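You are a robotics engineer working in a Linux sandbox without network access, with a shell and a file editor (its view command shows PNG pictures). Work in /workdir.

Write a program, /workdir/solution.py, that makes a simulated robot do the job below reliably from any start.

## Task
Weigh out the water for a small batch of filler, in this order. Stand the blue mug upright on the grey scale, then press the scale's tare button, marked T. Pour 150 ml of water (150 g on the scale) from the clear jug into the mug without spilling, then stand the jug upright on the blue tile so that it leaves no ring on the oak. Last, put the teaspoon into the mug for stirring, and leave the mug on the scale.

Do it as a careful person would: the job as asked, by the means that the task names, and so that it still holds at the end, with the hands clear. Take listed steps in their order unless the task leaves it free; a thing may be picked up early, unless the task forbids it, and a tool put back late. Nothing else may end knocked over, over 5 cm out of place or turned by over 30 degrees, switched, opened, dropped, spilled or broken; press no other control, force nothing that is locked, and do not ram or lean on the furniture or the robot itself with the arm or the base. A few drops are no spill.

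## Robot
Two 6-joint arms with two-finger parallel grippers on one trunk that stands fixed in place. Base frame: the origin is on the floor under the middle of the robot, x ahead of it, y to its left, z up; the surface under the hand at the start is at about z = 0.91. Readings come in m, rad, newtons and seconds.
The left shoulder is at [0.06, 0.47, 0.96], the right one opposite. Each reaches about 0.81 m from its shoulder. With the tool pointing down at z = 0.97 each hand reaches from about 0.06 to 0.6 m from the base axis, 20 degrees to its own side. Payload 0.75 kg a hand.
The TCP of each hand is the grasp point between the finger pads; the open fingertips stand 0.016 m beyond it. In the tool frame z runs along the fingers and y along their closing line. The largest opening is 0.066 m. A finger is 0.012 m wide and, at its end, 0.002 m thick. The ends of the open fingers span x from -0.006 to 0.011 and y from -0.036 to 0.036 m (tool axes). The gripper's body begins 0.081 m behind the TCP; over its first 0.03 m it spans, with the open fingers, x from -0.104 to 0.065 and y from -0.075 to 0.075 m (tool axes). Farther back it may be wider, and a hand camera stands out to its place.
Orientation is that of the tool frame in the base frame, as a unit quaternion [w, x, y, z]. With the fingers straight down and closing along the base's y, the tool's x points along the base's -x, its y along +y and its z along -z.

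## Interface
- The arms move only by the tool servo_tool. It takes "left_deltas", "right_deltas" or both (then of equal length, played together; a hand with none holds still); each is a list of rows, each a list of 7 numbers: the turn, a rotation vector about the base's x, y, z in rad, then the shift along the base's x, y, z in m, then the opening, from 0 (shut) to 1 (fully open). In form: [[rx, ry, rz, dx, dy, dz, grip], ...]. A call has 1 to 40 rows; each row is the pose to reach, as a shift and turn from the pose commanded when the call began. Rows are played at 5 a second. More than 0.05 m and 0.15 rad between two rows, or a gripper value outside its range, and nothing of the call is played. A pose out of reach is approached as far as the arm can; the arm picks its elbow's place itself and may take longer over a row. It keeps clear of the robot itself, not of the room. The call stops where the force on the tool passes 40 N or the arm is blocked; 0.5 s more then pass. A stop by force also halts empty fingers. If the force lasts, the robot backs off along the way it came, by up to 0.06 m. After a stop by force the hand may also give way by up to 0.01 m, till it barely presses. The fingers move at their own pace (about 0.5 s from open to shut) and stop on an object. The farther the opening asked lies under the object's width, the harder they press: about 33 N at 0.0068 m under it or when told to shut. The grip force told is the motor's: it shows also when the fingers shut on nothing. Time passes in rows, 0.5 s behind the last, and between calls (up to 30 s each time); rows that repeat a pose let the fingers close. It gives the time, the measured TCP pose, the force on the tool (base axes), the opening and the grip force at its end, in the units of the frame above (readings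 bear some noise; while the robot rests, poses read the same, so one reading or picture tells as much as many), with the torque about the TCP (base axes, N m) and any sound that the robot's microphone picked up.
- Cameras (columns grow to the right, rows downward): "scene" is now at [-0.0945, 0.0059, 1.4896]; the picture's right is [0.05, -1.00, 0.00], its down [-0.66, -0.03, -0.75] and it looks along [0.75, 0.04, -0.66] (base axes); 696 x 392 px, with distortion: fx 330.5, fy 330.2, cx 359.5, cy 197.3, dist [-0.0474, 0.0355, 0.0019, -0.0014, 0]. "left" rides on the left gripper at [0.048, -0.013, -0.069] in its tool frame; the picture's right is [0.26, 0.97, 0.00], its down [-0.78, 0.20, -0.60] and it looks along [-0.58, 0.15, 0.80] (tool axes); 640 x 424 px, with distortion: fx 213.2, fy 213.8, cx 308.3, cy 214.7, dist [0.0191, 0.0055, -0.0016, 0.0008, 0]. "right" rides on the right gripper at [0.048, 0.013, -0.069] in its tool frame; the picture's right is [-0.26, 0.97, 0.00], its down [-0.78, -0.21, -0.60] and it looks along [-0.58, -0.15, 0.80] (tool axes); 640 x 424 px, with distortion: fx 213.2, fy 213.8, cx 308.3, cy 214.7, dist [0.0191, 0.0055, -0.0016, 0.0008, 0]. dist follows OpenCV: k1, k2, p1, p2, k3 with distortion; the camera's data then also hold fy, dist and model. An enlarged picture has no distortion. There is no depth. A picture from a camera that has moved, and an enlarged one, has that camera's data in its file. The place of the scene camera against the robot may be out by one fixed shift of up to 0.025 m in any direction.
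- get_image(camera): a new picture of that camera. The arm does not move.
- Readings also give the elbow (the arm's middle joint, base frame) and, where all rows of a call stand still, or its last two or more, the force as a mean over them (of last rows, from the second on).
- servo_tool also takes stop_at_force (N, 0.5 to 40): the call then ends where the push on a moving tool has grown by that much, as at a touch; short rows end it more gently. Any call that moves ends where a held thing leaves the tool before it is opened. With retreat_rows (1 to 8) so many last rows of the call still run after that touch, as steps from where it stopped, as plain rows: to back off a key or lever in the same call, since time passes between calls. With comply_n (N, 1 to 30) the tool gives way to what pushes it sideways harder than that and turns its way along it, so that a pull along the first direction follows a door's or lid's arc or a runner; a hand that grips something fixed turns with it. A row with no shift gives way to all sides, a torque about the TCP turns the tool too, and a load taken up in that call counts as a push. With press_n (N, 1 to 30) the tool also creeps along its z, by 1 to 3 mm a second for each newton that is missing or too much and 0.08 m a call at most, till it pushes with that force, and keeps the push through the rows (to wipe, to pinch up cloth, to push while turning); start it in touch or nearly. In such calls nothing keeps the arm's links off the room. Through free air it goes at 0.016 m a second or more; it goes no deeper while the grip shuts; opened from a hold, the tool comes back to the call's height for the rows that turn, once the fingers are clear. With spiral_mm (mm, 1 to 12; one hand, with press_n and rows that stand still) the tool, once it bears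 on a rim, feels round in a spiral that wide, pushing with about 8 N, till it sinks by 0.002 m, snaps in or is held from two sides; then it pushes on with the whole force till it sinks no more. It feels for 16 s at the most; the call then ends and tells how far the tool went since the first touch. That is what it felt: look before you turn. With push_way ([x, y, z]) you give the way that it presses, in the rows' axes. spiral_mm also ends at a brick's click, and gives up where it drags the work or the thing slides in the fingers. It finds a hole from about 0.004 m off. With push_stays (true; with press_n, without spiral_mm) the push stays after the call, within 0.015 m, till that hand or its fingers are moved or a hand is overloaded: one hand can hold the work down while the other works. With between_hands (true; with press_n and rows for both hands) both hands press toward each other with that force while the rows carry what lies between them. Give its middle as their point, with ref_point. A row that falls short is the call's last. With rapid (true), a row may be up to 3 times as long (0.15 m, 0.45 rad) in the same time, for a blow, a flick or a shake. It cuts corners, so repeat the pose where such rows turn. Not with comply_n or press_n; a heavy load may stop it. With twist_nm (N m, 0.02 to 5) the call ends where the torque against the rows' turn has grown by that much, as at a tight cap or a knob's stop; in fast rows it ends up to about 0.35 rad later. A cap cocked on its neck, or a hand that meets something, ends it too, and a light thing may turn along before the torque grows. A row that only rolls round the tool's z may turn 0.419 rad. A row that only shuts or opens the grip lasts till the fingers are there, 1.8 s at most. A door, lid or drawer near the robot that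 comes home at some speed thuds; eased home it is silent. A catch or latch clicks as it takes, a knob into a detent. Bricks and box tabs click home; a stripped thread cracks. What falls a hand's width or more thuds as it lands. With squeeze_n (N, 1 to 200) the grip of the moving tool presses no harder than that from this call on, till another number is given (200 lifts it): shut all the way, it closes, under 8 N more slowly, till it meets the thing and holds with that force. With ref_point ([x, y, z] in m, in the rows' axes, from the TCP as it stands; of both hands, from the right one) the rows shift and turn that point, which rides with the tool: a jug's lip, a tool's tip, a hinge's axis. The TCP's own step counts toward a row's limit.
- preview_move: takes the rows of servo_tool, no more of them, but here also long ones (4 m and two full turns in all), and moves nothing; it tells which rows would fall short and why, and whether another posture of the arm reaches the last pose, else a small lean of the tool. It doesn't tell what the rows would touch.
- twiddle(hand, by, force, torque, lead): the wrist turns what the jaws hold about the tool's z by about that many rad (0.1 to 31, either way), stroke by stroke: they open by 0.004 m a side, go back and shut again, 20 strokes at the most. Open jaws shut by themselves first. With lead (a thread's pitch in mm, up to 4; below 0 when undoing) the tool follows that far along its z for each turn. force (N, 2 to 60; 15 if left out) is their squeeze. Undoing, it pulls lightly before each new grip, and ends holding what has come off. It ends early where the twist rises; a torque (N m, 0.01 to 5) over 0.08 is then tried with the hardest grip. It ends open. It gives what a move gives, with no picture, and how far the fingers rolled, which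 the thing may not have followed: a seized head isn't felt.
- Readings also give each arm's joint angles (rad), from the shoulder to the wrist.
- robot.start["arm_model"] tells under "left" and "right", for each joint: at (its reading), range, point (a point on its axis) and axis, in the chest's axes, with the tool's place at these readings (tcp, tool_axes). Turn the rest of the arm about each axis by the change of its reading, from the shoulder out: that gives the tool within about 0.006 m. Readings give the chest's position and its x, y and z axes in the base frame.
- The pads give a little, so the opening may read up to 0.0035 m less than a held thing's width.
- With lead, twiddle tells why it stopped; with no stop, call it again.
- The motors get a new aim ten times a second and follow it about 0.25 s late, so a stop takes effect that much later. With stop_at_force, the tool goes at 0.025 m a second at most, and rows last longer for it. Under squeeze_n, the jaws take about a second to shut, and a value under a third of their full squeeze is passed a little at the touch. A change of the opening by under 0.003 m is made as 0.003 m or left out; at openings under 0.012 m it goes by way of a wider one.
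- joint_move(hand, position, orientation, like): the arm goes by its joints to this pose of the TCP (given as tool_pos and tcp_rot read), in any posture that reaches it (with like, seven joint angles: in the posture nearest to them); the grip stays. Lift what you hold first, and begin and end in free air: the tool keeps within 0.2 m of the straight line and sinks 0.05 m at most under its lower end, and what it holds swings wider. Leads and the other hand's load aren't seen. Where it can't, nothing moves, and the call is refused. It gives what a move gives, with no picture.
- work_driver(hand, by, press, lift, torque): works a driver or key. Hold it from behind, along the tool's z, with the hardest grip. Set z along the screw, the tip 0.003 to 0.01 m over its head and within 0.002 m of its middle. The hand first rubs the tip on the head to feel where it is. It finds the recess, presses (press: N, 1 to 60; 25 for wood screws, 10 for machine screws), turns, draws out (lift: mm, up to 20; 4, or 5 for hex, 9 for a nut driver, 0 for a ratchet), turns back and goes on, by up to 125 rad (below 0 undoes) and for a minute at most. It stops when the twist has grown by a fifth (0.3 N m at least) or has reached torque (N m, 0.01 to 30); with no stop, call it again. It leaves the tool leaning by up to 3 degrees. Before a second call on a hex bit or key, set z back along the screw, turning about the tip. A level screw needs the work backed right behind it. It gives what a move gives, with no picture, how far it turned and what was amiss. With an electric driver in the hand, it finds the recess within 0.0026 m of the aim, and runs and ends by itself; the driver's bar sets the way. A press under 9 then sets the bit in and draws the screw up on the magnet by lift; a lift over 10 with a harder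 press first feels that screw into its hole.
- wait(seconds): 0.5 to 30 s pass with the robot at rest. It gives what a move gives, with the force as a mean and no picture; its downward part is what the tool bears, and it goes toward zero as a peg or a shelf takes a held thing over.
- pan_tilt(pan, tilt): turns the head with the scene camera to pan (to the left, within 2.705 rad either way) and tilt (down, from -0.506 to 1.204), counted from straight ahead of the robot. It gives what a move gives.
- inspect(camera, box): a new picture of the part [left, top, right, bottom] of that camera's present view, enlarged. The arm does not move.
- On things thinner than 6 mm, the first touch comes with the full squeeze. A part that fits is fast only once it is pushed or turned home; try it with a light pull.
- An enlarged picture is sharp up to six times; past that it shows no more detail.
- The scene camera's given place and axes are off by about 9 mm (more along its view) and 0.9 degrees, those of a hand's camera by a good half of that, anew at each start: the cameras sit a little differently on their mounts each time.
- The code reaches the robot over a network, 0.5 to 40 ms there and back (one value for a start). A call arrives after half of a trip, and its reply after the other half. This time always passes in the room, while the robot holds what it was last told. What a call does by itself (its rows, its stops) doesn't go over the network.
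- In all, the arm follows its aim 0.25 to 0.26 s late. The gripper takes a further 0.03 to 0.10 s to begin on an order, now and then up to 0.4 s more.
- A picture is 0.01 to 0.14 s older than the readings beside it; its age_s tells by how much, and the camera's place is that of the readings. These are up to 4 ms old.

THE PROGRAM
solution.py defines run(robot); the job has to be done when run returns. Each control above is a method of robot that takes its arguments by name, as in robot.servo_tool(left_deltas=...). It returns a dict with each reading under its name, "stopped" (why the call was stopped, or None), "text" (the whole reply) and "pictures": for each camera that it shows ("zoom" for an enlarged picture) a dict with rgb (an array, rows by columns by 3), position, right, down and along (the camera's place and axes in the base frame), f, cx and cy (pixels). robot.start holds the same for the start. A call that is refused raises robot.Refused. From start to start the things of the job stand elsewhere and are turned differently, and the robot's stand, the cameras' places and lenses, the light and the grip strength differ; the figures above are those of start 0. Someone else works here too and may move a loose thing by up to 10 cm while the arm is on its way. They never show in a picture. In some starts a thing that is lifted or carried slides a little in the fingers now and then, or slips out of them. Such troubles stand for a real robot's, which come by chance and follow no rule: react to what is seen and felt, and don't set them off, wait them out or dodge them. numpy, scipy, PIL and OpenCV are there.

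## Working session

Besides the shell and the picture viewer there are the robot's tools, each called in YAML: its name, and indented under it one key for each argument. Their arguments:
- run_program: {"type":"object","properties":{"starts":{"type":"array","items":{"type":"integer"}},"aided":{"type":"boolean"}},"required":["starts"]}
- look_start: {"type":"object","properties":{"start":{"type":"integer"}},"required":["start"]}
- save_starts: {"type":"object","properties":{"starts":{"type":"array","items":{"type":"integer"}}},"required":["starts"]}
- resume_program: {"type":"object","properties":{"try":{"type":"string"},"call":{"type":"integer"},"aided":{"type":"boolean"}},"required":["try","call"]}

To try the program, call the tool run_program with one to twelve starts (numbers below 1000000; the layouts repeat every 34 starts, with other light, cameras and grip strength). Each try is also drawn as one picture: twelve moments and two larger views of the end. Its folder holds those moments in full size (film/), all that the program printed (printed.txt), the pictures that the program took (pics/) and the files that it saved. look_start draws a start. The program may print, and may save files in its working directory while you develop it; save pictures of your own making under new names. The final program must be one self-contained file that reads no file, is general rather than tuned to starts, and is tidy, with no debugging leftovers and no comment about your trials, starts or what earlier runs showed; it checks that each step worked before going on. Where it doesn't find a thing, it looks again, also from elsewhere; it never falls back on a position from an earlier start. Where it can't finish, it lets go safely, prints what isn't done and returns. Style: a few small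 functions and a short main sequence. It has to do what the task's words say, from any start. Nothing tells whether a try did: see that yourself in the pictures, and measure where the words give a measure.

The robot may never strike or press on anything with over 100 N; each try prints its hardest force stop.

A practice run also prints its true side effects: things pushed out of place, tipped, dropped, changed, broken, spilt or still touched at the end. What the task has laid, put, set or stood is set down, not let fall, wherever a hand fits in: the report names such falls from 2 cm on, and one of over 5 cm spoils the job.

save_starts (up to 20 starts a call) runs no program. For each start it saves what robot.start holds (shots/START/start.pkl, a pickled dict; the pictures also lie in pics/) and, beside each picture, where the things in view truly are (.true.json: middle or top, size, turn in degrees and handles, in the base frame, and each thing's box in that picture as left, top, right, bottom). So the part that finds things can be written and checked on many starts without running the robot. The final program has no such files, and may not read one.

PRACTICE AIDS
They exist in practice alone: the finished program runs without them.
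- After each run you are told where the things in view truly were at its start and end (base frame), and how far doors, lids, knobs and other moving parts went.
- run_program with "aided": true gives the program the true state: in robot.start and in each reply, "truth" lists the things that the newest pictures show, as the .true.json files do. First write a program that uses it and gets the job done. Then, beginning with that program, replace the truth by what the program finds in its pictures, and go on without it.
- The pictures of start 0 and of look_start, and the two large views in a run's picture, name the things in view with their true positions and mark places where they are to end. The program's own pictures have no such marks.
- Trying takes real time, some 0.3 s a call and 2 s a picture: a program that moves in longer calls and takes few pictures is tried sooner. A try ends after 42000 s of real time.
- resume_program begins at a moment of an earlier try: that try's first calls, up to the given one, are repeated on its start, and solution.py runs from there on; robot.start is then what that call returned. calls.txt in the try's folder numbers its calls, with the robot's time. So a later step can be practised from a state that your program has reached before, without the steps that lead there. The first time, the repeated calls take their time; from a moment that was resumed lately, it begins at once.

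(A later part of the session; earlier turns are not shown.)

```bash
cd /workdir; ls; ls parts dev runs; cat parts/p1.py parts/p2.py
```

```text
dev
parts
pics
runs
shots
solution.py
start0
dev:
Z3.pkl
__pycache__
build.sh
corr.pkl
dbg.py
ed.py
fake.py
hand.py
kin.py
lay.py
looks.pkl
m1.png
m2.png
maps.pkl
models.py
montage.py
sol.py
t1.py
t10.py
t11.py
t12.py
t13.py
t14.py
t15.py
t16.py
t17.py
t18.py
t19.py
t2.py
t3.py
t4.py
t5.py
t6.py
t7.py
t8.py
t9.py
vis.py

parts:
p1.py
p2.py
p3.py
p4.py
p5.py
p6.py
p7.py

runs:
002_start3
003_start3
004_start3
004_start7
005_start3
005_start7
006_start1
007_start0
007_start1
007_start10
007_start11
007_start2
007_start4
007_start5
007_start6
007_start8
007_start9
008_start12
008_start13
008_start14
008_start15
008_start16
008_start17
008_start18
008_start19
008_start37
008_start41
009_start10
009_start3
010_start10
011_start10
"""Weigh out the water for a batch of filler.

The head camera maps the table, each hand's camera tells where that hand truly is in the map, and
every move is planned against the map. The pour is steered by reading the scale's display.
Poses are 4x4 matrices; a thing's frame stands at its foot, with x along its handle or length.
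"""
from itertools import product

import cv2
import numpy as np
from scipy.linalg import block_diag
from scipy.spatial.transform import Rotation

TABLE = 0.91
TURN = 2 * np.pi
RADIUS = dict(mug=0.039, jug=0.0425, cup=0.0435)
HEIGHT = dict(mug=0.095, jug=0.12, cup=0.113, scale=0.018, tile=0.008, spoon=0.014)
HALF = dict(scale=(0.085, 0.11), tile=(0.075, 0.0375), spoon=(0.07, 0.015))
BASE = dict(mug='scale', jug='tile')
WEIGHT = dict(mug=2.5, jug=3.5, spoon=0.2)
BUTTON = np.array([0.055, -0.086, 0.021])
DISPLAY = np.array([0.0, -0.085, 0.018])


class Trouble(Exception):
    """A step can't be finished."""


# ------------------------------------------------------------------------------------- geometry

def rot(axis, angle):
    """The pose turned about x, y or z."""
    i, j = dict(x=(1, 2), y=(2, 0), z=(0, 1))[axis]
    pose = np.eye(4)
    pose[i, i] = pose[j, j] = np.cos(angle)
    pose[j, i], pose[i, j] = np.sin(angle), -np.sin(angle)
    return pose


def shift(x=0.0, y=0.0, z=0.0):
    pose = np.eye(4)
    pose[:3, 3] = x, y, z
    return pose


def inv(pose):
    return np.linalg.inv(pose)


def flat(x, y, yaw, z=TABLE):
    return shift(x, y, z) @ rot('z', yaw)


def heading(vector):
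    return np.arctan2(vector[1], vector[0])


def put(pose, points):
    return np.asarray(points) @ pose[:3, :3].T + pose[:3, 3]


def nudge(pose, step):
    """The pose shifted by step[:3] and turned about its own origin by step[3:], in base axes."""
    moved = shift(*(pose[:3, 3] + step[:3]))
    moved[:3, :3] = cv2.Rodrigues(np.array(step[3:6], float))[0] @ pose[:3, :3]
    return moved


def gap(start, end):
    """The step that nudges start into end."""
    turn = Rotation.from_matrix(end[:3, :3] @ start[:3, :3].T)
    return np.r_[end[:3, 3] - start[:3, 3], turn.as_rotvec()]


def size(vector):
    return np.linalg.norm(vector, axis=-1)


def arc(radius, z, count, first=0.0, last=TURN):
    angles = np.linspace(first, last, count)
    return np.c_[radius * np.cos(angles), radius * np.sin(angles), np.full(count, z)]


def grid(*axes):
    return np.array(list(product(*axes)), float)


def through(corners, step):
    """Evenly spaced points on the polyline through the corners."""
    corners = np.asarray(corners, float)
    run = np.r_[0, np.cumsum(size(np.diff(corners, axis=0)))]
    marks = np.linspace(0, run[-1], max(2, round(run[-1] / step) + 1))
    return np.stack([np.interp(marks, run, column) for column in corners.T], 1)


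def outline(length, width, corner, z, step):
    """A rectangle with rounded corners, counter-clockwise."""
    bends = [arc(corner, z, 5, k * TURN / 4, (k + 1) * TURN / 4)
             + [sx * (length / 2 - corner), sy * (width / 2 - corner), 0]
             for k, (sx, sy) in enumerate([(1, 1), (-1, 1), (-1, -1), (1, -1)])]
    return through(np.vstack(bends + [bends[0][:1]]), step)


# --------------------------------------------------------------------------------------- shapes
# An edge is a row of point and tangent. Which edges show depends on the eye's place.

HANDLE = dict(
    mug=through([[0.042, 0, 0.076], [0.054, 0, 0.08], [0.066, 0, 0.074], [0.0725, 0, 0.058],
                 [0.069, 0, 0.04], [0.059, 0, 0.026], [0.043, 0, 0.016]], 0.006),
    jug=through([[0.043, 0, 0.104], [0.069, 0, 0.103], [0.079, 0, 0.092], [0.0775, 0, 0.04],
                 [0.068, 0, 0.028], [0.04, 0, 0.025]], 0.006))
WALL = dict(mug=(0.039, 0.039), jug=(0.0343, 0.0388), cup=(0.0345, 0.04))
SPOON_BOWL = arc(1, 0, 25) * [0.0225, 0.0145, 0] + [0.048, 0, 0.009]
SPOON_SIDE = through([[-0.068, 0.004, 0.001], [-0.05, 0.0045, 0.001], [-0.03, 0.004, 0.003],
                      [0.0, 0.0026, 0.009], [0.02, 0.002, 0.012]], 0.006)
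SCALE_TOP = outline(0.17, 0.22, 0.02, 0.0175, 0.009)
SCALE_FACE = [outline(0.06, 0.024, 0.0005, 0, 0.004) + DISPLAY, arc(0.009, -0.0015, 13) + BUTTON]
TILE_TOP = outline(0.15, 0.075, 0.0005, 0.008, 0.008)


def curves(*lines):
    return np.vstack([np.c_[line, np.gradient(line, axis=0)] for line in lines])


def plate_edges(top, low, eye):
    edges = curves(top)
    facing = (eye[0] - edges[:, 0]) * edges[:, 4] > (eye[1] - edges[:, 1]) * edges[:, 3]
    edges[facing, 2] = low
    return edges


def wall_edges(name, eye):
    (foot, top), height, front = WALL[name], HEIGHT[name], heading(eye)
    half = np.arccos(np.clip((foot + (top - foot) * eye[2] / height) / size(eye[:2]), 0.01, 0.9))
    low, high = arc(foot, 0, 2, front - half, front + half), arc(top, height, 2, front - half, front + half)
    sides = np.linspace(low, high, 16)[1:-1]
    return curves(sides[:, 0], sides[:, 1],
                  arc(RADIUS[name] - 0.0007, height - 0.0007, 20, front + 1.6, front + 4.68),
                  arc(RADIUS[name] - 0.0018, height, 14 if name == 'mug' else 6, front - 1.3, front + 1.3),
                  arc(foot - 0.0008 * (name == 'mug'), 0.0015, 14, front - half + 0.2, front + half - 0.2))


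def handle_edges(name, eye):
    middle = HANDLE[name]
    across = np.cross(np.gradient(middle, axis=0), eye - middle)
    across *= np.array([0.005, 0.007, 0.005]) / size(across)[:, None]
    edges = curves(middle + across, middle - across)
    if name == 'mug':
        edges[hidden_by('mug', np.eye(4), edges[:, :3], eye), 2] = 10
    return edges


def hidden_by(name, pose, points, eye, more=0.0):
    """Which points a vessel hides from the eye."""
    points, eye = put(inv(pose), points), put(inv(pose), eye)
    rays = (eye - points) / size((eye - points)[:, :2])[:, None]
    nearest = -(points * rays)[:, :2].sum(1)
    chord = nearest ** 2 - size(points[:, :2]) ** 2 + (RADIUS[name] + more) ** 2
    entry = nearest - np.sqrt(np.abs(chord))
    return (chord > 0) & (nearest > 0) & (points[:, 2] + entry * rays[:, 2] < HEIGHT[name] + more)


def edges_of(name, pose, camera, handle=True):
    """The edges of a thing at this pose, in the base frame."""
    eye = put(inv(pose), camera[:3, 3])
    if name == 'scale':
        edges = np.vstack([plate_edges(SCALE_TOP, 0.011, eye), curves(*SCALE_FACE)])
    elif name == 'tile':
        edges = plate_edges(TILE_TOP, 0.005, eye)
    elif name == 'spoon':
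        edges = curves(SPOON_BOWL, SPOON_SIDE, SPOON_SIDE * [1, -1, 1])
    elif handle and name in HANDLE:
        edges = np.vstack([wall_edges(name, eye), handle_edges(name, eye)])
    else:
        edges = wall_edges(name, eye)
    return np.c_[put(pose, edges[:, :3]), edges[:, 3:] @ pose[:3, :3].T]


def patch_of(name):
    """Points on a thing and points just beside it; a vessel is taken to face the camera with its x."""
    if name in RADIUS:
        foot, top = WALL[name]
        wall = [arc(foot + (top - foot) * k, HEIGHT[name] * k, 5, -1.1, 1.1) for k in (0.1, 0.35, 0.6, 0.85)]
        beside = [grid([0], [-top - 0.01, top + 0.01], HEIGHT[name] * np.array([0.3, 0.55, 0.8])),
                  arc(foot + 0.012, 0, 6, -1.3, 1.3), arc(top + 0.012, HEIGHT[name], 6, 1.9, 4.4)]
        return np.vstack(wall), np.vstack(beside)
    if name == 'spoon':
        bowl, stem = SPOON_BOWL[:-1:2] - [0.048, 0, 0], SPOON_SIDE[::2] * [1, 0, 1] - [0.048, 0, 0]
        return (np.vstack([bowl * [0.75, 0.7, 1], stem]),
                np.vstack([bowl[[0, 1, 2, 3, 4, 8, 9, 10, 11]] * [1.4, 1.7, 1], stem + [0, 0.014, 0],
                           stem - [0, 0.014, 0]]))
    length, width = (0.17, 0.22) if name == 'scale' else (0.15, 0.075)
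    inner, outer = (outline(length + more, width + more, 0.02, HEIGHT[name] / 2, 0.025) for more in (-0.025, 0.025))
    return np.vstack([inner, inner[::3] * [0.5, 0.4, 1]]), outer


# ------------------------------------------------------------------------------------- pictures

class View:
    """A picture with its camera. The mask marks what is hidden in it."""

    def __init__(self, picture, finest=1e4):
        scale = min(1.0, finest / picture['f'])
        self.rgb = cv2.resize(picture['rgb'], None, fx=scale, fy=scale, interpolation=cv2.INTER_AREA)
        self.focal = np.array([picture['f'], picture.get('fy', picture['f'])]) * scale
        self.centre = (np.array([picture['cx'], picture['cy']]) + 0.5) * scale - 0.5
        self.lens = picture.get('dist', np.zeros(5))
        self.camera = shift(*picture['position'])
        axes = np.c_[picture['right'], picture['down'], picture['along']]
        self.camera[:3, :3] = Rotation.from_matrix(axes).as_matrix()
        log = cv2.GaussianBlur(np.log(self.rgb.astype(np.float32) + 8), (0, 0), 0.8)
        self.colour = log @ np.float32([[0.33, -1.6, -1.2], [0.34, 0, 2.4], [0.33, 1.6, -1.2]])
        self.extent = np.array(self.rgb.shape[1::-1])
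        self.mask = np.zeros(self.rgb.shape[:2], np.uint8)

    def project(self, points, camera=None):
        camera = self.camera if camera is None else camera
        local = (np.asarray(points) - camera[:3, 3]) @ camera[:3, :3]
        x, y = (local[..., k] / np.maximum(local[..., 2], 1e-3) for k in (0, 1))
        k1, k2, p1, p2, _ = self.lens
        r = np.minimum(x * x + y * y, 6)
        bulge = 1 + k1 * r + k2 * r * r
        pixels = np.stack([x * bulge + 2 * p1 * x * y + p2 * (r + 2 * x * x),
                           y * bulge + 2 * p2 * x * y + p1 * (r + 2 * y * y)], -1)
        return np.clip(pixels * self.focal + self.centre, -5000, 5000)

    def sample(self, image, pixels):
        pixels = np.float32(pixels).reshape(len(pixels), -1, 2)
        return cv2.remap(image, pixels, None, cv2.INTER_LINEAR, borderMode=cv2.BORDER_REPLICATE)

    def shows(self, pixels):
        inside = ((pixels > 3) & (pixels < self.extent - 4)).all(-1)
        return inside & (self.sample(self.mask, pixels).reshape(inside.shape) == 0)

    def hide(self, points):
        cv2.fillConvexPoly(self.mask, cv2.convexHull(np.int32(self.project(points))), 1)

    def hide_balls(self, balls):
        depths = put(inv(self.camera), balls[:, :3])[:, 2]
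        for pixel, radius, depth in zip(self.project(balls[:, :3]), balls[:, 3], depths):
            if depth > 0.1:
                cv2.circle(self.mask, (int(pixel[0]), int(pixel[1])), int(self.focal[0] * (radius + 0.003) / depth), 1, -1)

    def trace(self, edges, camera=None):
        """Where the edges lie in the picture, and their normals there."""
        pixels = self.project(edges[..., :3], camera)
        along = self.project(edges[..., :3] + 0.01 * edges[..., 3:], camera) - pixels
        return pixels, along[..., ::-1] * [1, -1] / (size(along)[..., None] + 1e-12)

    def agreement(self, pixels, normals, blur=1.0, unseen=0.0):
        """For each of several guesses, how well the picture's edges run with the guessed ones."""
        smooth = cv2.GaussianBlur(self.colour, (0, 0), blur) * blur
        dx, dy = (self.sample(cv2.Sobel(smooth, -1, *way) / 8, pixels) for way in ((1, 0), (0, 1)))
        nx, ny = normals[..., :1], normals[..., 1:]
        across, along = size(dx * nx + dy * ny), size(dx * ny - dy * nx)
        return np.where(self.shows(pixels), (across - along) / (across + along + 0.05), unseen).mean(1)

    def snap(self, pixels, normals, reach):
        """The strongest edge near each pixel, and how far it is to be trusted."""
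        steps = np.arange(-reach - 1, reach + 1.01, 0.5)
        line = pixels[:, None] + steps[:, None] * normals[:, None]
        along = normals[:, None, ::-1] * [1, -1]
        profile = sum(self.sample(self.colour, line + k * along) for k in (-1.5, 0, 1.5)) / 3
        slope, steps = size(profile[:, 4:] - profile[:, :-4]), steps[2:-2]
        best = np.clip((slope * np.exp(-0.8 * (steps / reach) ** 2)).argmax(1), 1, len(steps) - 2)
        before, peak, after = (slope[np.arange(len(best)), best + k] for k in (-1, 0, 1))
        offset = steps[best] + np.clip((after - before) / np.maximum(2 * peak - before - after, 1e-6), -2, 2) / 4
        return pixels + offset[:, None] * normals, self.shows(pixels) * np.minimum(peak / 0.12, 1)


def fit_edges(views, model, spread, reaches, start=None):
    """Fit x, known to lie near 0 within spread, so that model(x, i) = (camera, edges) matches view i.

    Gives x, the share of the visible edge points that match, their number, and the covariance of x.
    """
    spread = np.asarray(spread, float)
    x = np.zeros(len(spread)) if start is None else np.array(start, float)

    def traced(x):
        return [view.trace(*model(x, i)[::-1]) for i, view in enumerate(views)]

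    for reach in reaches:
        traces = traced(x)
        normals = np.vstack([normal for _, normal in traces])
        snaps = [view.snap(*trace, reach) for view, trace in zip(views, traces)]
        found, trust = (np.concatenate(part) for part in zip(*snaps))

        def misfit(x):
            return ((np.vstack([pixels for pixels, _ in traced(x)]) - found) * normals).sum(1) * trust

        blur = np.concatenate([view.focal[0] * 0.0005 / size(edges[:, :3] - camera[:3, 3])
                               for i, view in enumerate(views) for camera, edges in [model(x, i)]])
        miss, noise = misfit(x), np.hypot(max(0.35, reach / 5), blur)
        slopes = np.stack([(misfit(x + 1e-4 * step) - miss) / 1e-4 for step in np.diag(spread)], 1)
        slopes[np.abs(slopes).max(1) > 3000] = 0
        for _ in range(4):
            weight = 1 / (noise ** 2 + miss ** 2)
            normal = slopes.T @ (weight[:, None] * slopes) + np.eye(len(x))
            x = x - spread * np.linalg.solve(normal, slopes.T @ (weight * miss) + x / spread)
            miss = misfit(x)
    matches = np.sum((np.abs(miss) < np.hypot(0.7, blur) * trust) & (trust > 0.5))
    return x, matches / max(np.sum(trust > 0), 20), matches, np.linalg.inv(normal) * np.outer(spread, spread)
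```

```bash
cd /workdir; cat parts/p3.py parts/p4.py
```

```text
# -------------------------------------------------------------------------------------- the map

BLUENESS = dict(mug=(1.6, 9), scale=(0.25, 1.0), jug=(0.52, 1.2), tile=(0.7, 1.8), cup=(0.1, 0.7))
WORKTOP = (0.2, -0.56), (0.92, 0.5)


def hull_of(name, pose, more=0.004):
    """Points that enclose a thing."""
    if name in RADIUS:
        points = np.vstack([arc(RADIUS[name] + more, z, 16) for z in (0, HEIGHT[name] + more)])
    else:
        points = grid(*[(-k - more, k + more) for k in HALF[name]], (0, HEIGHT[name]))
    return put(pose, points)


def lies_on(name, pose, points, inset=0.0):
    return (np.abs(put(inv(pose), points)[..., :2]) < np.array(HALF[name]) - inset).all(-1)


def without(things, *names):
    return {name: pose for name, pose in things.items() if name not in names}


def likeness(view, name):
    """For each pixel, from 0 to 1, how much it looks like the thing and not like oak."""
    if name == 'spoon':
        light = view.colour[..., 0]
        fine = np.abs(light - cv2.GaussianBlur(light, (0, 0), view.focal[0] / 300))
        return np.clip(cv2.GaussianBlur(fine, (0, 0), view.focal[0] / 500) / 0.08, 0, 1)
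    blue = view.colour[..., 1] - view.oak
    low, high = BLUENESS[name]
    return np.clip(np.minimum((blue - low) / 0.3 + 0.5, (high - blue) / 0.3 + 0.5), 0, 1)


def scan(view, name, spots):
    """The few likeliest poses of a thing among these spots of the table, with their scores."""
    image = (2 * likeness(view, name) - 1) * (view.mask == 0)
    inside, beside = patch_of(name)
    spots = spots[view.sample(image, view.project(spots + inside.mean(0) * [0, 0, 1]))[:, 0] > -0.2]
    if not len(spots):
        return []
    if name in RADIUS:
        yaws = heading((view.camera[:3, 3] - spots).T)[None]
    else:
        yaws = np.arange(0, TURN if name == 'spoon' else np.pi, 0.09)[:, None].repeat(len(spots), 1)
    weights = np.r_[np.full(len(inside), 0.5 / len(inside)), np.full(len(beside), -0.5 / len(beside))]
    turned = (np.vstack([inside, beside]) @ Rotation.from_rotvec(row[:, None] * [0, 0, -1]).as_matrix() for row in yaws)
    scores = np.array([view.sample(image, view.project(spots[:, None] + points)) @ weights for points in turned])
    found, floor = [], max(0.3, scores.max() - 0.2)
    while scores.max() > floor and len(found) < 3:
        row, k = np.unravel_index(scores.argmax(), scores.shape)
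        found.append((scores.max(), shift(*spots[k]) @ rot('z', yaws[row, k]) @ shift(-0.048 * (name == 'spoon'))))
        scores[:, size(spots - spots[k]) < 0.06] = 0
    return found


def slide(view, name, pose):
    """Move a rough pose over the table to where its edges agree best with the picture."""
    steps = grid(*[np.arange(-9, 10) * 0.0035] * 2, *[[0]] * 4)
    poses = [pose @ rot('z', turn) for turn in ([0] if name in RADIUS else np.arange(-3, 4) * 0.045)]
    edges = np.vstack([edges_of(name, turned, view.camera, False) + steps[:, None] for turned in poses])
    row, k = divmod(view.agreement(*view.trace(edges), 2).argmax(), len(steps))
    return nudge(poses[row], steps[k])


def spin(views, name, pose, bonus=0.0):
    """Turn a pose on the spot until handle or display lies where the pictures show it; bonus favours staying."""
    poses = [pose @ rot('z', turn) for turn in np.arange(0, TURN, np.pi if name == 'scale' else 0.05)]
    scores = np.zeros(len(poses))
    for view in views:
        scores += view.agreement(*view.trace(np.array([edges_of(name, p, view.camera) for p in poses])), 1.2, 0.15)
    if name == 'mug':
        view, points = views[0], np.vstack([put(p, HANDLE[name]) for p in poses])
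        blue = view.sample(view.colour, view.project(points))[:, 0, 1] - view.oak
        paler = np.abs(blue / np.percentile(blue, 90) - 0.57) < 0.2
        seen = view.shows(view.project(points)) & ~hidden_by(name, pose, points, view.camera[:3, 3], 0.002)
        scores += ((2 * paler - 1) * seen).reshape(len(poses), -1).mean(1) / 2
    scores[0] += bonus
    return poses[scores.argmax()]


def refine(view, name, pose, spread, reaches, handle=True):
    """Fit a thing's pose, free within spread, to the picture. Gives it with the share of matching edges."""
    def model(x, _):
        return view.camera, edges_of(name, nudge(pose, x), view.camera, handle)

    step, share, *_ = fit_edges([view], model, np.array(spread) + 1e-6, reaches)
    return nudge(pose, step), share


def locate(view, name, pose, lift=0.0):
    """From a rough pose of a thing on the table to the exact one, with the share of matching edges."""
    spread = [0.02, 0.02, lift, 0, 0, 0.2]
    pose, share = refine(view, name, slide(view, name, pose), spread, [10, 8, 6, 4, 3, 2] if lift else [4, 3, 2], False)
    if name in ('scale', *HANDLE):
        pose, share = refine(view, name, spin([view], name, pose), spread, [3, 2, 2])
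    return pose, share


def match(view, name, pose):
    """The share of a thing's edges that the picture shows at this pose; None if too few are in sight."""
    if view.shows(view.project(edges_of(name, pose, view.camera)[:, :3])).sum() < 30:
        return None
    return refine(view, name, pose, [0.001] * 3 + [0, 0, 0.02], [3, 2])[1]


class Table:
    """The places of the things, as the head camera sees them."""

    def __init__(self, robot):
        self.robot, self.things, self.views, self.arms = robot, {}, {}, []
        self.correction = np.eye(4)

    def face(self, pan=0.0):
        self.robot.pan_tilt(pan=pan, tilt=0.75)
        self.wide = wide = View(self.robot.get_image(camera='scene')['pictures']['scene'])
        wide.camera = self.correction @ wide.camera
        spots = grid(np.arange(0.3, 0.6, 0.01), np.arange(-0.4, 0.4, 0.01), [TABLE])
        self.oak = np.median(wide.sample(wide.colour, wide.project(spots))[..., 1])

    def zoom(self, points, name=None, finest=950):
        """An enlarged picture of these points, in which all that may cover the named thing is masked."""
        pixels, extent = self.wide.project(points), self.wide.extent
        half = extent / 2 * np.clip((np.ptp(pixels, axis=0) / extent).max(), 1 / 6, 1)
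        middle = np.clip((pixels.min(0) + pixels.max(0)) / 2, half, extent - half)
        box = [int(k) for k in (*(middle - half), *(middle + half))]
        view = View(self.robot.inspect(camera='scene', box=box)['pictures']['zoom'], finest)
        view.camera, view.oak = self.correction @ view.camera, self.oak
        for other, pose in self.things.items():
            if name and other != name and other in RADIUS and size(pose[:2, 3]) < size(points.mean(0)[:2]) + 0.1:
                view.hide(hull_of(other, pose))
        for arm in self.arms:
            view.hide_balls(arm.balls())
        return view

    def search(self, name, overview):
        """Look for a thing all over the table; True if it was found."""
        overview.mask[:] = 0
        spots = grid(*[np.arange(*span, 0.005 if name == 'spoon' else 0.008) for span in zip(*WORKTOP)], [TABLE])
        for other, pose in without(self.things, name).items():
            if BASE.get(name) == other:
                spots[lies_on(other, pose, spots), 2] += HEIGHT[other]
            else:
                overview.hide(hull_of(other, pose))
        tried = []
        for score, rough in scan(overview, name, spots):
            view = self.zoom(hull_of(name, rough, 0.05 if name in HANDLE else 0.02), name)
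            pose, share = locate(view, name, rough, 0 if self.views else 0.03)
            tried.append((score + share, share, pose, view))
        self.tried = tried
        tried = [entry for entry in tried if entry[1] > (0.6 if name == 'cup' else 0.36)]
        if tried:
            *_, self.things[name], self.views[name] = max(tried, key=lambda entry: entry[0])
        return bool(tried)

    def update(self, name):
        """Find a thing again near where it was; True if it is there."""
        pose = self.things[name]
        view = self.zoom(hull_of(name, pose, 0.05 if name in HANDLE else 0.02), name)
        if (match(view, name, pose) or 0) < 0.45:
            pose, share = locate(view, name, pose)
            if share < 0.4:
                return False
            self.things[name] = pose
        return True

    def level(self):
        """Correct the head camera's height and tilt so that the things have their known sizes."""
        names = [name for name in self.views if name not in ('cup', 'spoon')]
        views, pivot = [self.views[name] for name in names], shift(0.55, 0, TABLE)
        lift = np.mean([self.things[name][2, 3] for name in names]) - TABLE

        def change(x):
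            return nudge(pivot, np.r_[0, 0, x[0] - lift, x[1:3], 0]) @ inv(pivot)

        def placed(x, i):
            return shift(*x[3 + 3 * i:5 + 3 * i], -lift) @ self.things[names[i]] @ rot('z', x[5 + 3 * i])

        def model(x, i):
            camera = change(x) @ views[i].camera
            return camera, edges_of(names[i], placed(x, i), camera)

        x = fit_edges(views, model, [0.02, 0.015, 0.015] + [0.03, 0.03, 0.1] * len(names), [4, 3, 2, 2])[0]
        self.things.update({name: placed(x, i) for i, name in enumerate(names)})
        self.correction = change(x) @ self.correction
        for view in views + [self.wide]:
            view.camera = change(x) @ view.camera
        return change(x)


# ------------------------------------------------------------------------------------- the arms
# The joints are: turn and lean of the shoulder, bend of the elbow, and twist, bend and roll of the wrist.

SHOULDER = dict(left=np.array([0.06, 0.47, 0.96]), right=np.array([0.06, -0.47, 0.96]))
UPPER_ARM, FOREARM, HAND = 0.3058, 0.3, 0.1997
LOWEST, HIGHEST = np.array([[-1.9, -1.3, 0.15, -2.6, 0.15, -3.0], [1.9, 1.38, 2.6, 2.6, 2.17, 3.0]])
FRICTION = np.array([0.003, 0.013, 0.009, 0.004, 0.004, 0.003])
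STIFFNESS = np.array([80, 80, 80, 40, 40, 40])
WIDEST = 0.066
TIP = shift(0.0025, 0, 0.016)
GRIPPER = np.array([[0, y, -0.098, 0.024] for y in (-0.055, -0.02, 0.02, 0.055)]
                   + [[0.048, y, -0.075, 0.019] for y in (-0.013, 0.013)]
                   + [[-0.045, 0, -0.11, 0.03], [-0.08, 0, -0.112, 0.036], [0, 0, -0.14, 0.04], [0, 0, -0.2, 0.045]])
FINGER = np.array([[0.0025, 0.002, 0.011, 0.006], [0.0025, 0.005, -0.005, 0.01], [0.0025, 0.009, -0.028, 0.016],
                   [0.0025, 0.012, -0.058, 0.022]])
# Upright solids: middle along the thing's x, half length, half width, rounding, top.
SOLIDS = dict(mug=[(0, 0, 0, 0.039, 0.095), (0.055, 0.015, 0, 0.008, 0.085)],
              jug=[(0, 0, 0, 0.042, 0.12), (0.06, 0.018, 0, 0.007, 0.11)], cup=[(0, 0, 0, 0.046, 0.115)],
              scale=[(0, 0.065, 0.09, 0.02, 0.019)], tile=[(0, 0.075, 0.0375, 0, 0.008)],
              spoon=[(0, 0.06, 0, 0.013, 0.013)], trunk=[(0, 0, 0.05, 0.15, 0.8)])


def links(side, joints):
    """The poses of elbow, wrist and tool."""
    turn, lean, bend, twist, tip, roll = joints
    elbow = shift(*SHOULDER[side]) @ rot('z', turn) @ rot('y', lean) @ shift(z=UPPER_ARM)
    wrist = elbow @ rot('y', bend) @ shift(z=FOREARM)
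    return elbow, wrist, wrist @ rot('z', twist) @ rot('y', tip) @ rot('z', roll) @ shift(z=HAND)


def solve(side, pose):
    """The joints for a pose of the tool; the elbow comes out straight if it is out of reach."""
    wrist = put(pose, [0, 0, -HAND]) - SHOULDER[side]
    bend = np.arccos(np.clip((wrist @ wrist - UPPER_ARM ** 2 - FOREARM ** 2) / (2 * UPPER_ARM * FOREARM), -1, 1))
    lean = heading([wrist[2], size(wrist[:2])]) - heading([UPPER_ARM + FOREARM * np.cos(bend), FOREARM * np.sin(bend)])
    rest = (rot('z', heading(wrist)) @ rot('y', lean + bend)).T @ pose
    return np.array([heading(wrist), lean, bend, heading(rest[:, 2]), np.arccos(np.clip(rest[2, 2], -1, 1)),
                     heading([-rest[2, 0], rest[2, 1]])])


def levers(side, joints):
    """The Jacobian of the tool's pose."""
    elbow, wrist, pose = links(side, joints)
    axes = np.array([[0, 0, 1], elbow[:3, 1], elbow[:3, 1], wrist[:3, 2], (wrist @ rot('z', joints[3]))[:3, 1], pose[:3, 2]])
    arms = pose[:3, 3] - np.array([SHOULDER[side]] * 2 + [elbow[:3, 3]] + [wrist[:3, 3]] * 3)
    return np.vstack([np.cross(axes, arms).T, axes.T])


def tool(point, azimuth, pitch, roll=0.0):
    """The tool with its fingertips at a point, pitched down; unrolled, its camera is underneath."""
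    return shift(*point) @ rot('z', azimuth) @ rot('y', np.pi / 2 + pitch) @ rot('z', roll) @ inv(TIP)


def between(start, end, step=0.02, turn=0.08):
    """Poses on the straight way from start to end."""
    way = gap(start, end)
    count = int(max(size(way[:3]) / step, size(way[3:]) / turn)) + 1
    return [nudge(start, way * (k + 1) / count) for k in range(count)]


def finger_edges(opening):
    lines = []
    for side in (-1, 1):
        def spot(across, back, out=0.0):
            return [0.0025 + across, side * (opening / 2 + out + 0.041 * back), 0.016 - back]

        lines += [np.linspace(spot(-0.0057, 0.003), spot(-0.017, 0.05), 14), np.linspace(spot(-0.003, 0), spot(0.003, 0), 6),
                  np.linspace(spot(0.006, 0.004, 0.0022), spot(0.0146, 0.04, 0.0127), 12)]
        lines += [np.linspace(spot(k * 0.001, 0.024), spot(k * 0.0072, 0.048), 7) for k in (-1, 1)]
    return curves(*lines)


def clearance(balls, things):
    """The least distance from balls (x, y, z, radius) to the things."""
    least = np.inf
    for name, pose in things.items():
        x, y, z = ((balls[:, :3] - pose[:3, 3]) @ pose[:3, :3]).T
        for middle, length, width, rounding, top in SOLIDS[name]:
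            aside = np.hypot(np.maximum(np.abs(x - middle) - length, 0), np.maximum(np.abs(y) - width, 0)) - rounding
            outside = np.hypot(np.maximum(aside, 0), np.maximum(z - top, 0))
            least = min(least, (outside + np.minimum(np.maximum(aside, z - top), 0) - balls[:, 3]).min())
    return least


class Drift:
    """How far a hand's true pose in the map lies from its reading: a Gaussian process over the joints."""
    SPREAD = np.r_[0.015, 0.025, 0.025, 0.035, 0.035, 0.045, 0.022, 0.016, 0.008, 0.002, 0.002, 0.002]

    def __init__(self, side):
        self.side, self.seen, self.weights, self.gram = side, [], None, None

    def causes(self, joints):
        """What joint offsets, a shift of the map and a shift of the tool would do to the pose."""
        shifts = np.vstack([np.c_[np.eye(3), links(self.side, joints)[2][:3, :3]], np.zeros((3, 6))])
        return np.c_[levers(self.side, joints), shifts] * self.SPREAD

    def kernel(self, joints, others):
        causes, local = self.causes(joints), np.diag([0.004] * 3 + [0.009] * 3) ** 2
        return np.hstack([causes @ theirs.T + local * np.exp(-size(joints - other) ** 2) for other, theirs, *_ in others])

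    def add(self, joints, error, covariance):
        self.seen.append((joints, self.causes(joints), error, covariance))
        self.gram = np.vstack([self.kernel(entry[0], self.seen) for entry in self.seen])
        self.gram += block_diag(*[entry[3] for entry in self.seen])
        self.weights = np.linalg.solve(self.gram, np.concatenate([entry[2] for entry in self.seen]))

    def mean(self, joints):
        return self.kernel(joints, self.seen) @ self.weights if self.seen else np.zeros(6)

    def covariance(self, joints):
        prior = self.kernel(joints, [(joints, self.causes(joints))]) + np.diag([0.0015] * 3 + [0.005] * 3) ** 2
        if not self.seen:
            return prior
        shared = self.kernel(joints, self.seen)
        return prior - shared @ np.linalg.solve(self.gram, shared.T)


def find_mount(view, opening):
    """Where a hand's camera truly sits on the tool, from the fingers in its picture."""
    edges, steps = finger_edges(opening), grid(*[np.arange(-9, 10) * 0.001] * 3, *[[0]] * 3)
    rough = steps[view.agreement(*view.trace(edges - steps[:, None])).argmax()]
    step, share, *_ = fit_edges([view], lambda x, _: (nudge(view.camera, x), edges), [0.004] * 3 + [0.002] * 3,
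                                [5, 3, 2, 2], rough)
    return nudge(view.camera, step) if share > 0.5 else view.camera


def map_edges(things, camera):
    """The edges of the mapped things that a camera can see."""
    parts = []
    for name, pose in things.items():
        edges = edges_of(name, pose, camera)
        for other in RADIUS.keys() & things.keys() - {name}:
            edges[hidden_by(other, things[other], edges[:, :3], camera[:3, 3], 0.003), 2] = 10
        parts.append(edges)
    return np.vstack(parts)


def register(view, things, hand, mount, covariance):
    """Fit a hand's pose so that its picture matches the map: the pose, its covariance, and the number of matches."""
    random, root = np.random.default_rng(0), np.linalg.cholesky(covariance)
    edges = map_edges(things, hand @ mount)
    edges = edges[(edges[:, 2] < 5) & (put(inv(hand @ mount), edges[:, :3])[:, 2] > 0.03)][::2]
    local = np.c_[edges[:, :3] - hand[:3, 3], edges[:, 3:]].reshape(-1, 3)
    elite = np.zeros((1, 6))
    for count, width, blur in ((4000, 1.1, 4), (2000, 0.3, 3), (1500, 0.15, 2), (1000, 0.07, 1.2)) if len(edges) else ():
        tries = np.vstack([elite, random.choice(elite, count) + width * random.normal(size=(count, 6))])
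        steps = tries @ root.T
        turned = (local @ Rotation.from_rotvec(steps[:, 3:]).as_matrix()).reshape(len(tries), -1, 6)
        turned[..., :3] += hand[:3, 3] - Rotation.from_rotvec(-steps[:, 3:]).apply(steps[:, :3])[:, None]
        scores = view.agreement(*view.trace(turned, hand @ mount), blur) - 0.002 * size(tries) ** 2
        elite = tries[np.argsort(-scores)[:count // 100]]

    def model(x, _):
        camera = nudge(hand, root @ x) @ mount
        return camera, map_edges(things, camera)

    x, share, matches, left = fit_edges([view], model, [2.0] * 6, [4, 3, 3, 2, 2], elite[0])
    return nudge(hand, root @ x), root @ left @ root.T, matches * (share > 0.3)
```

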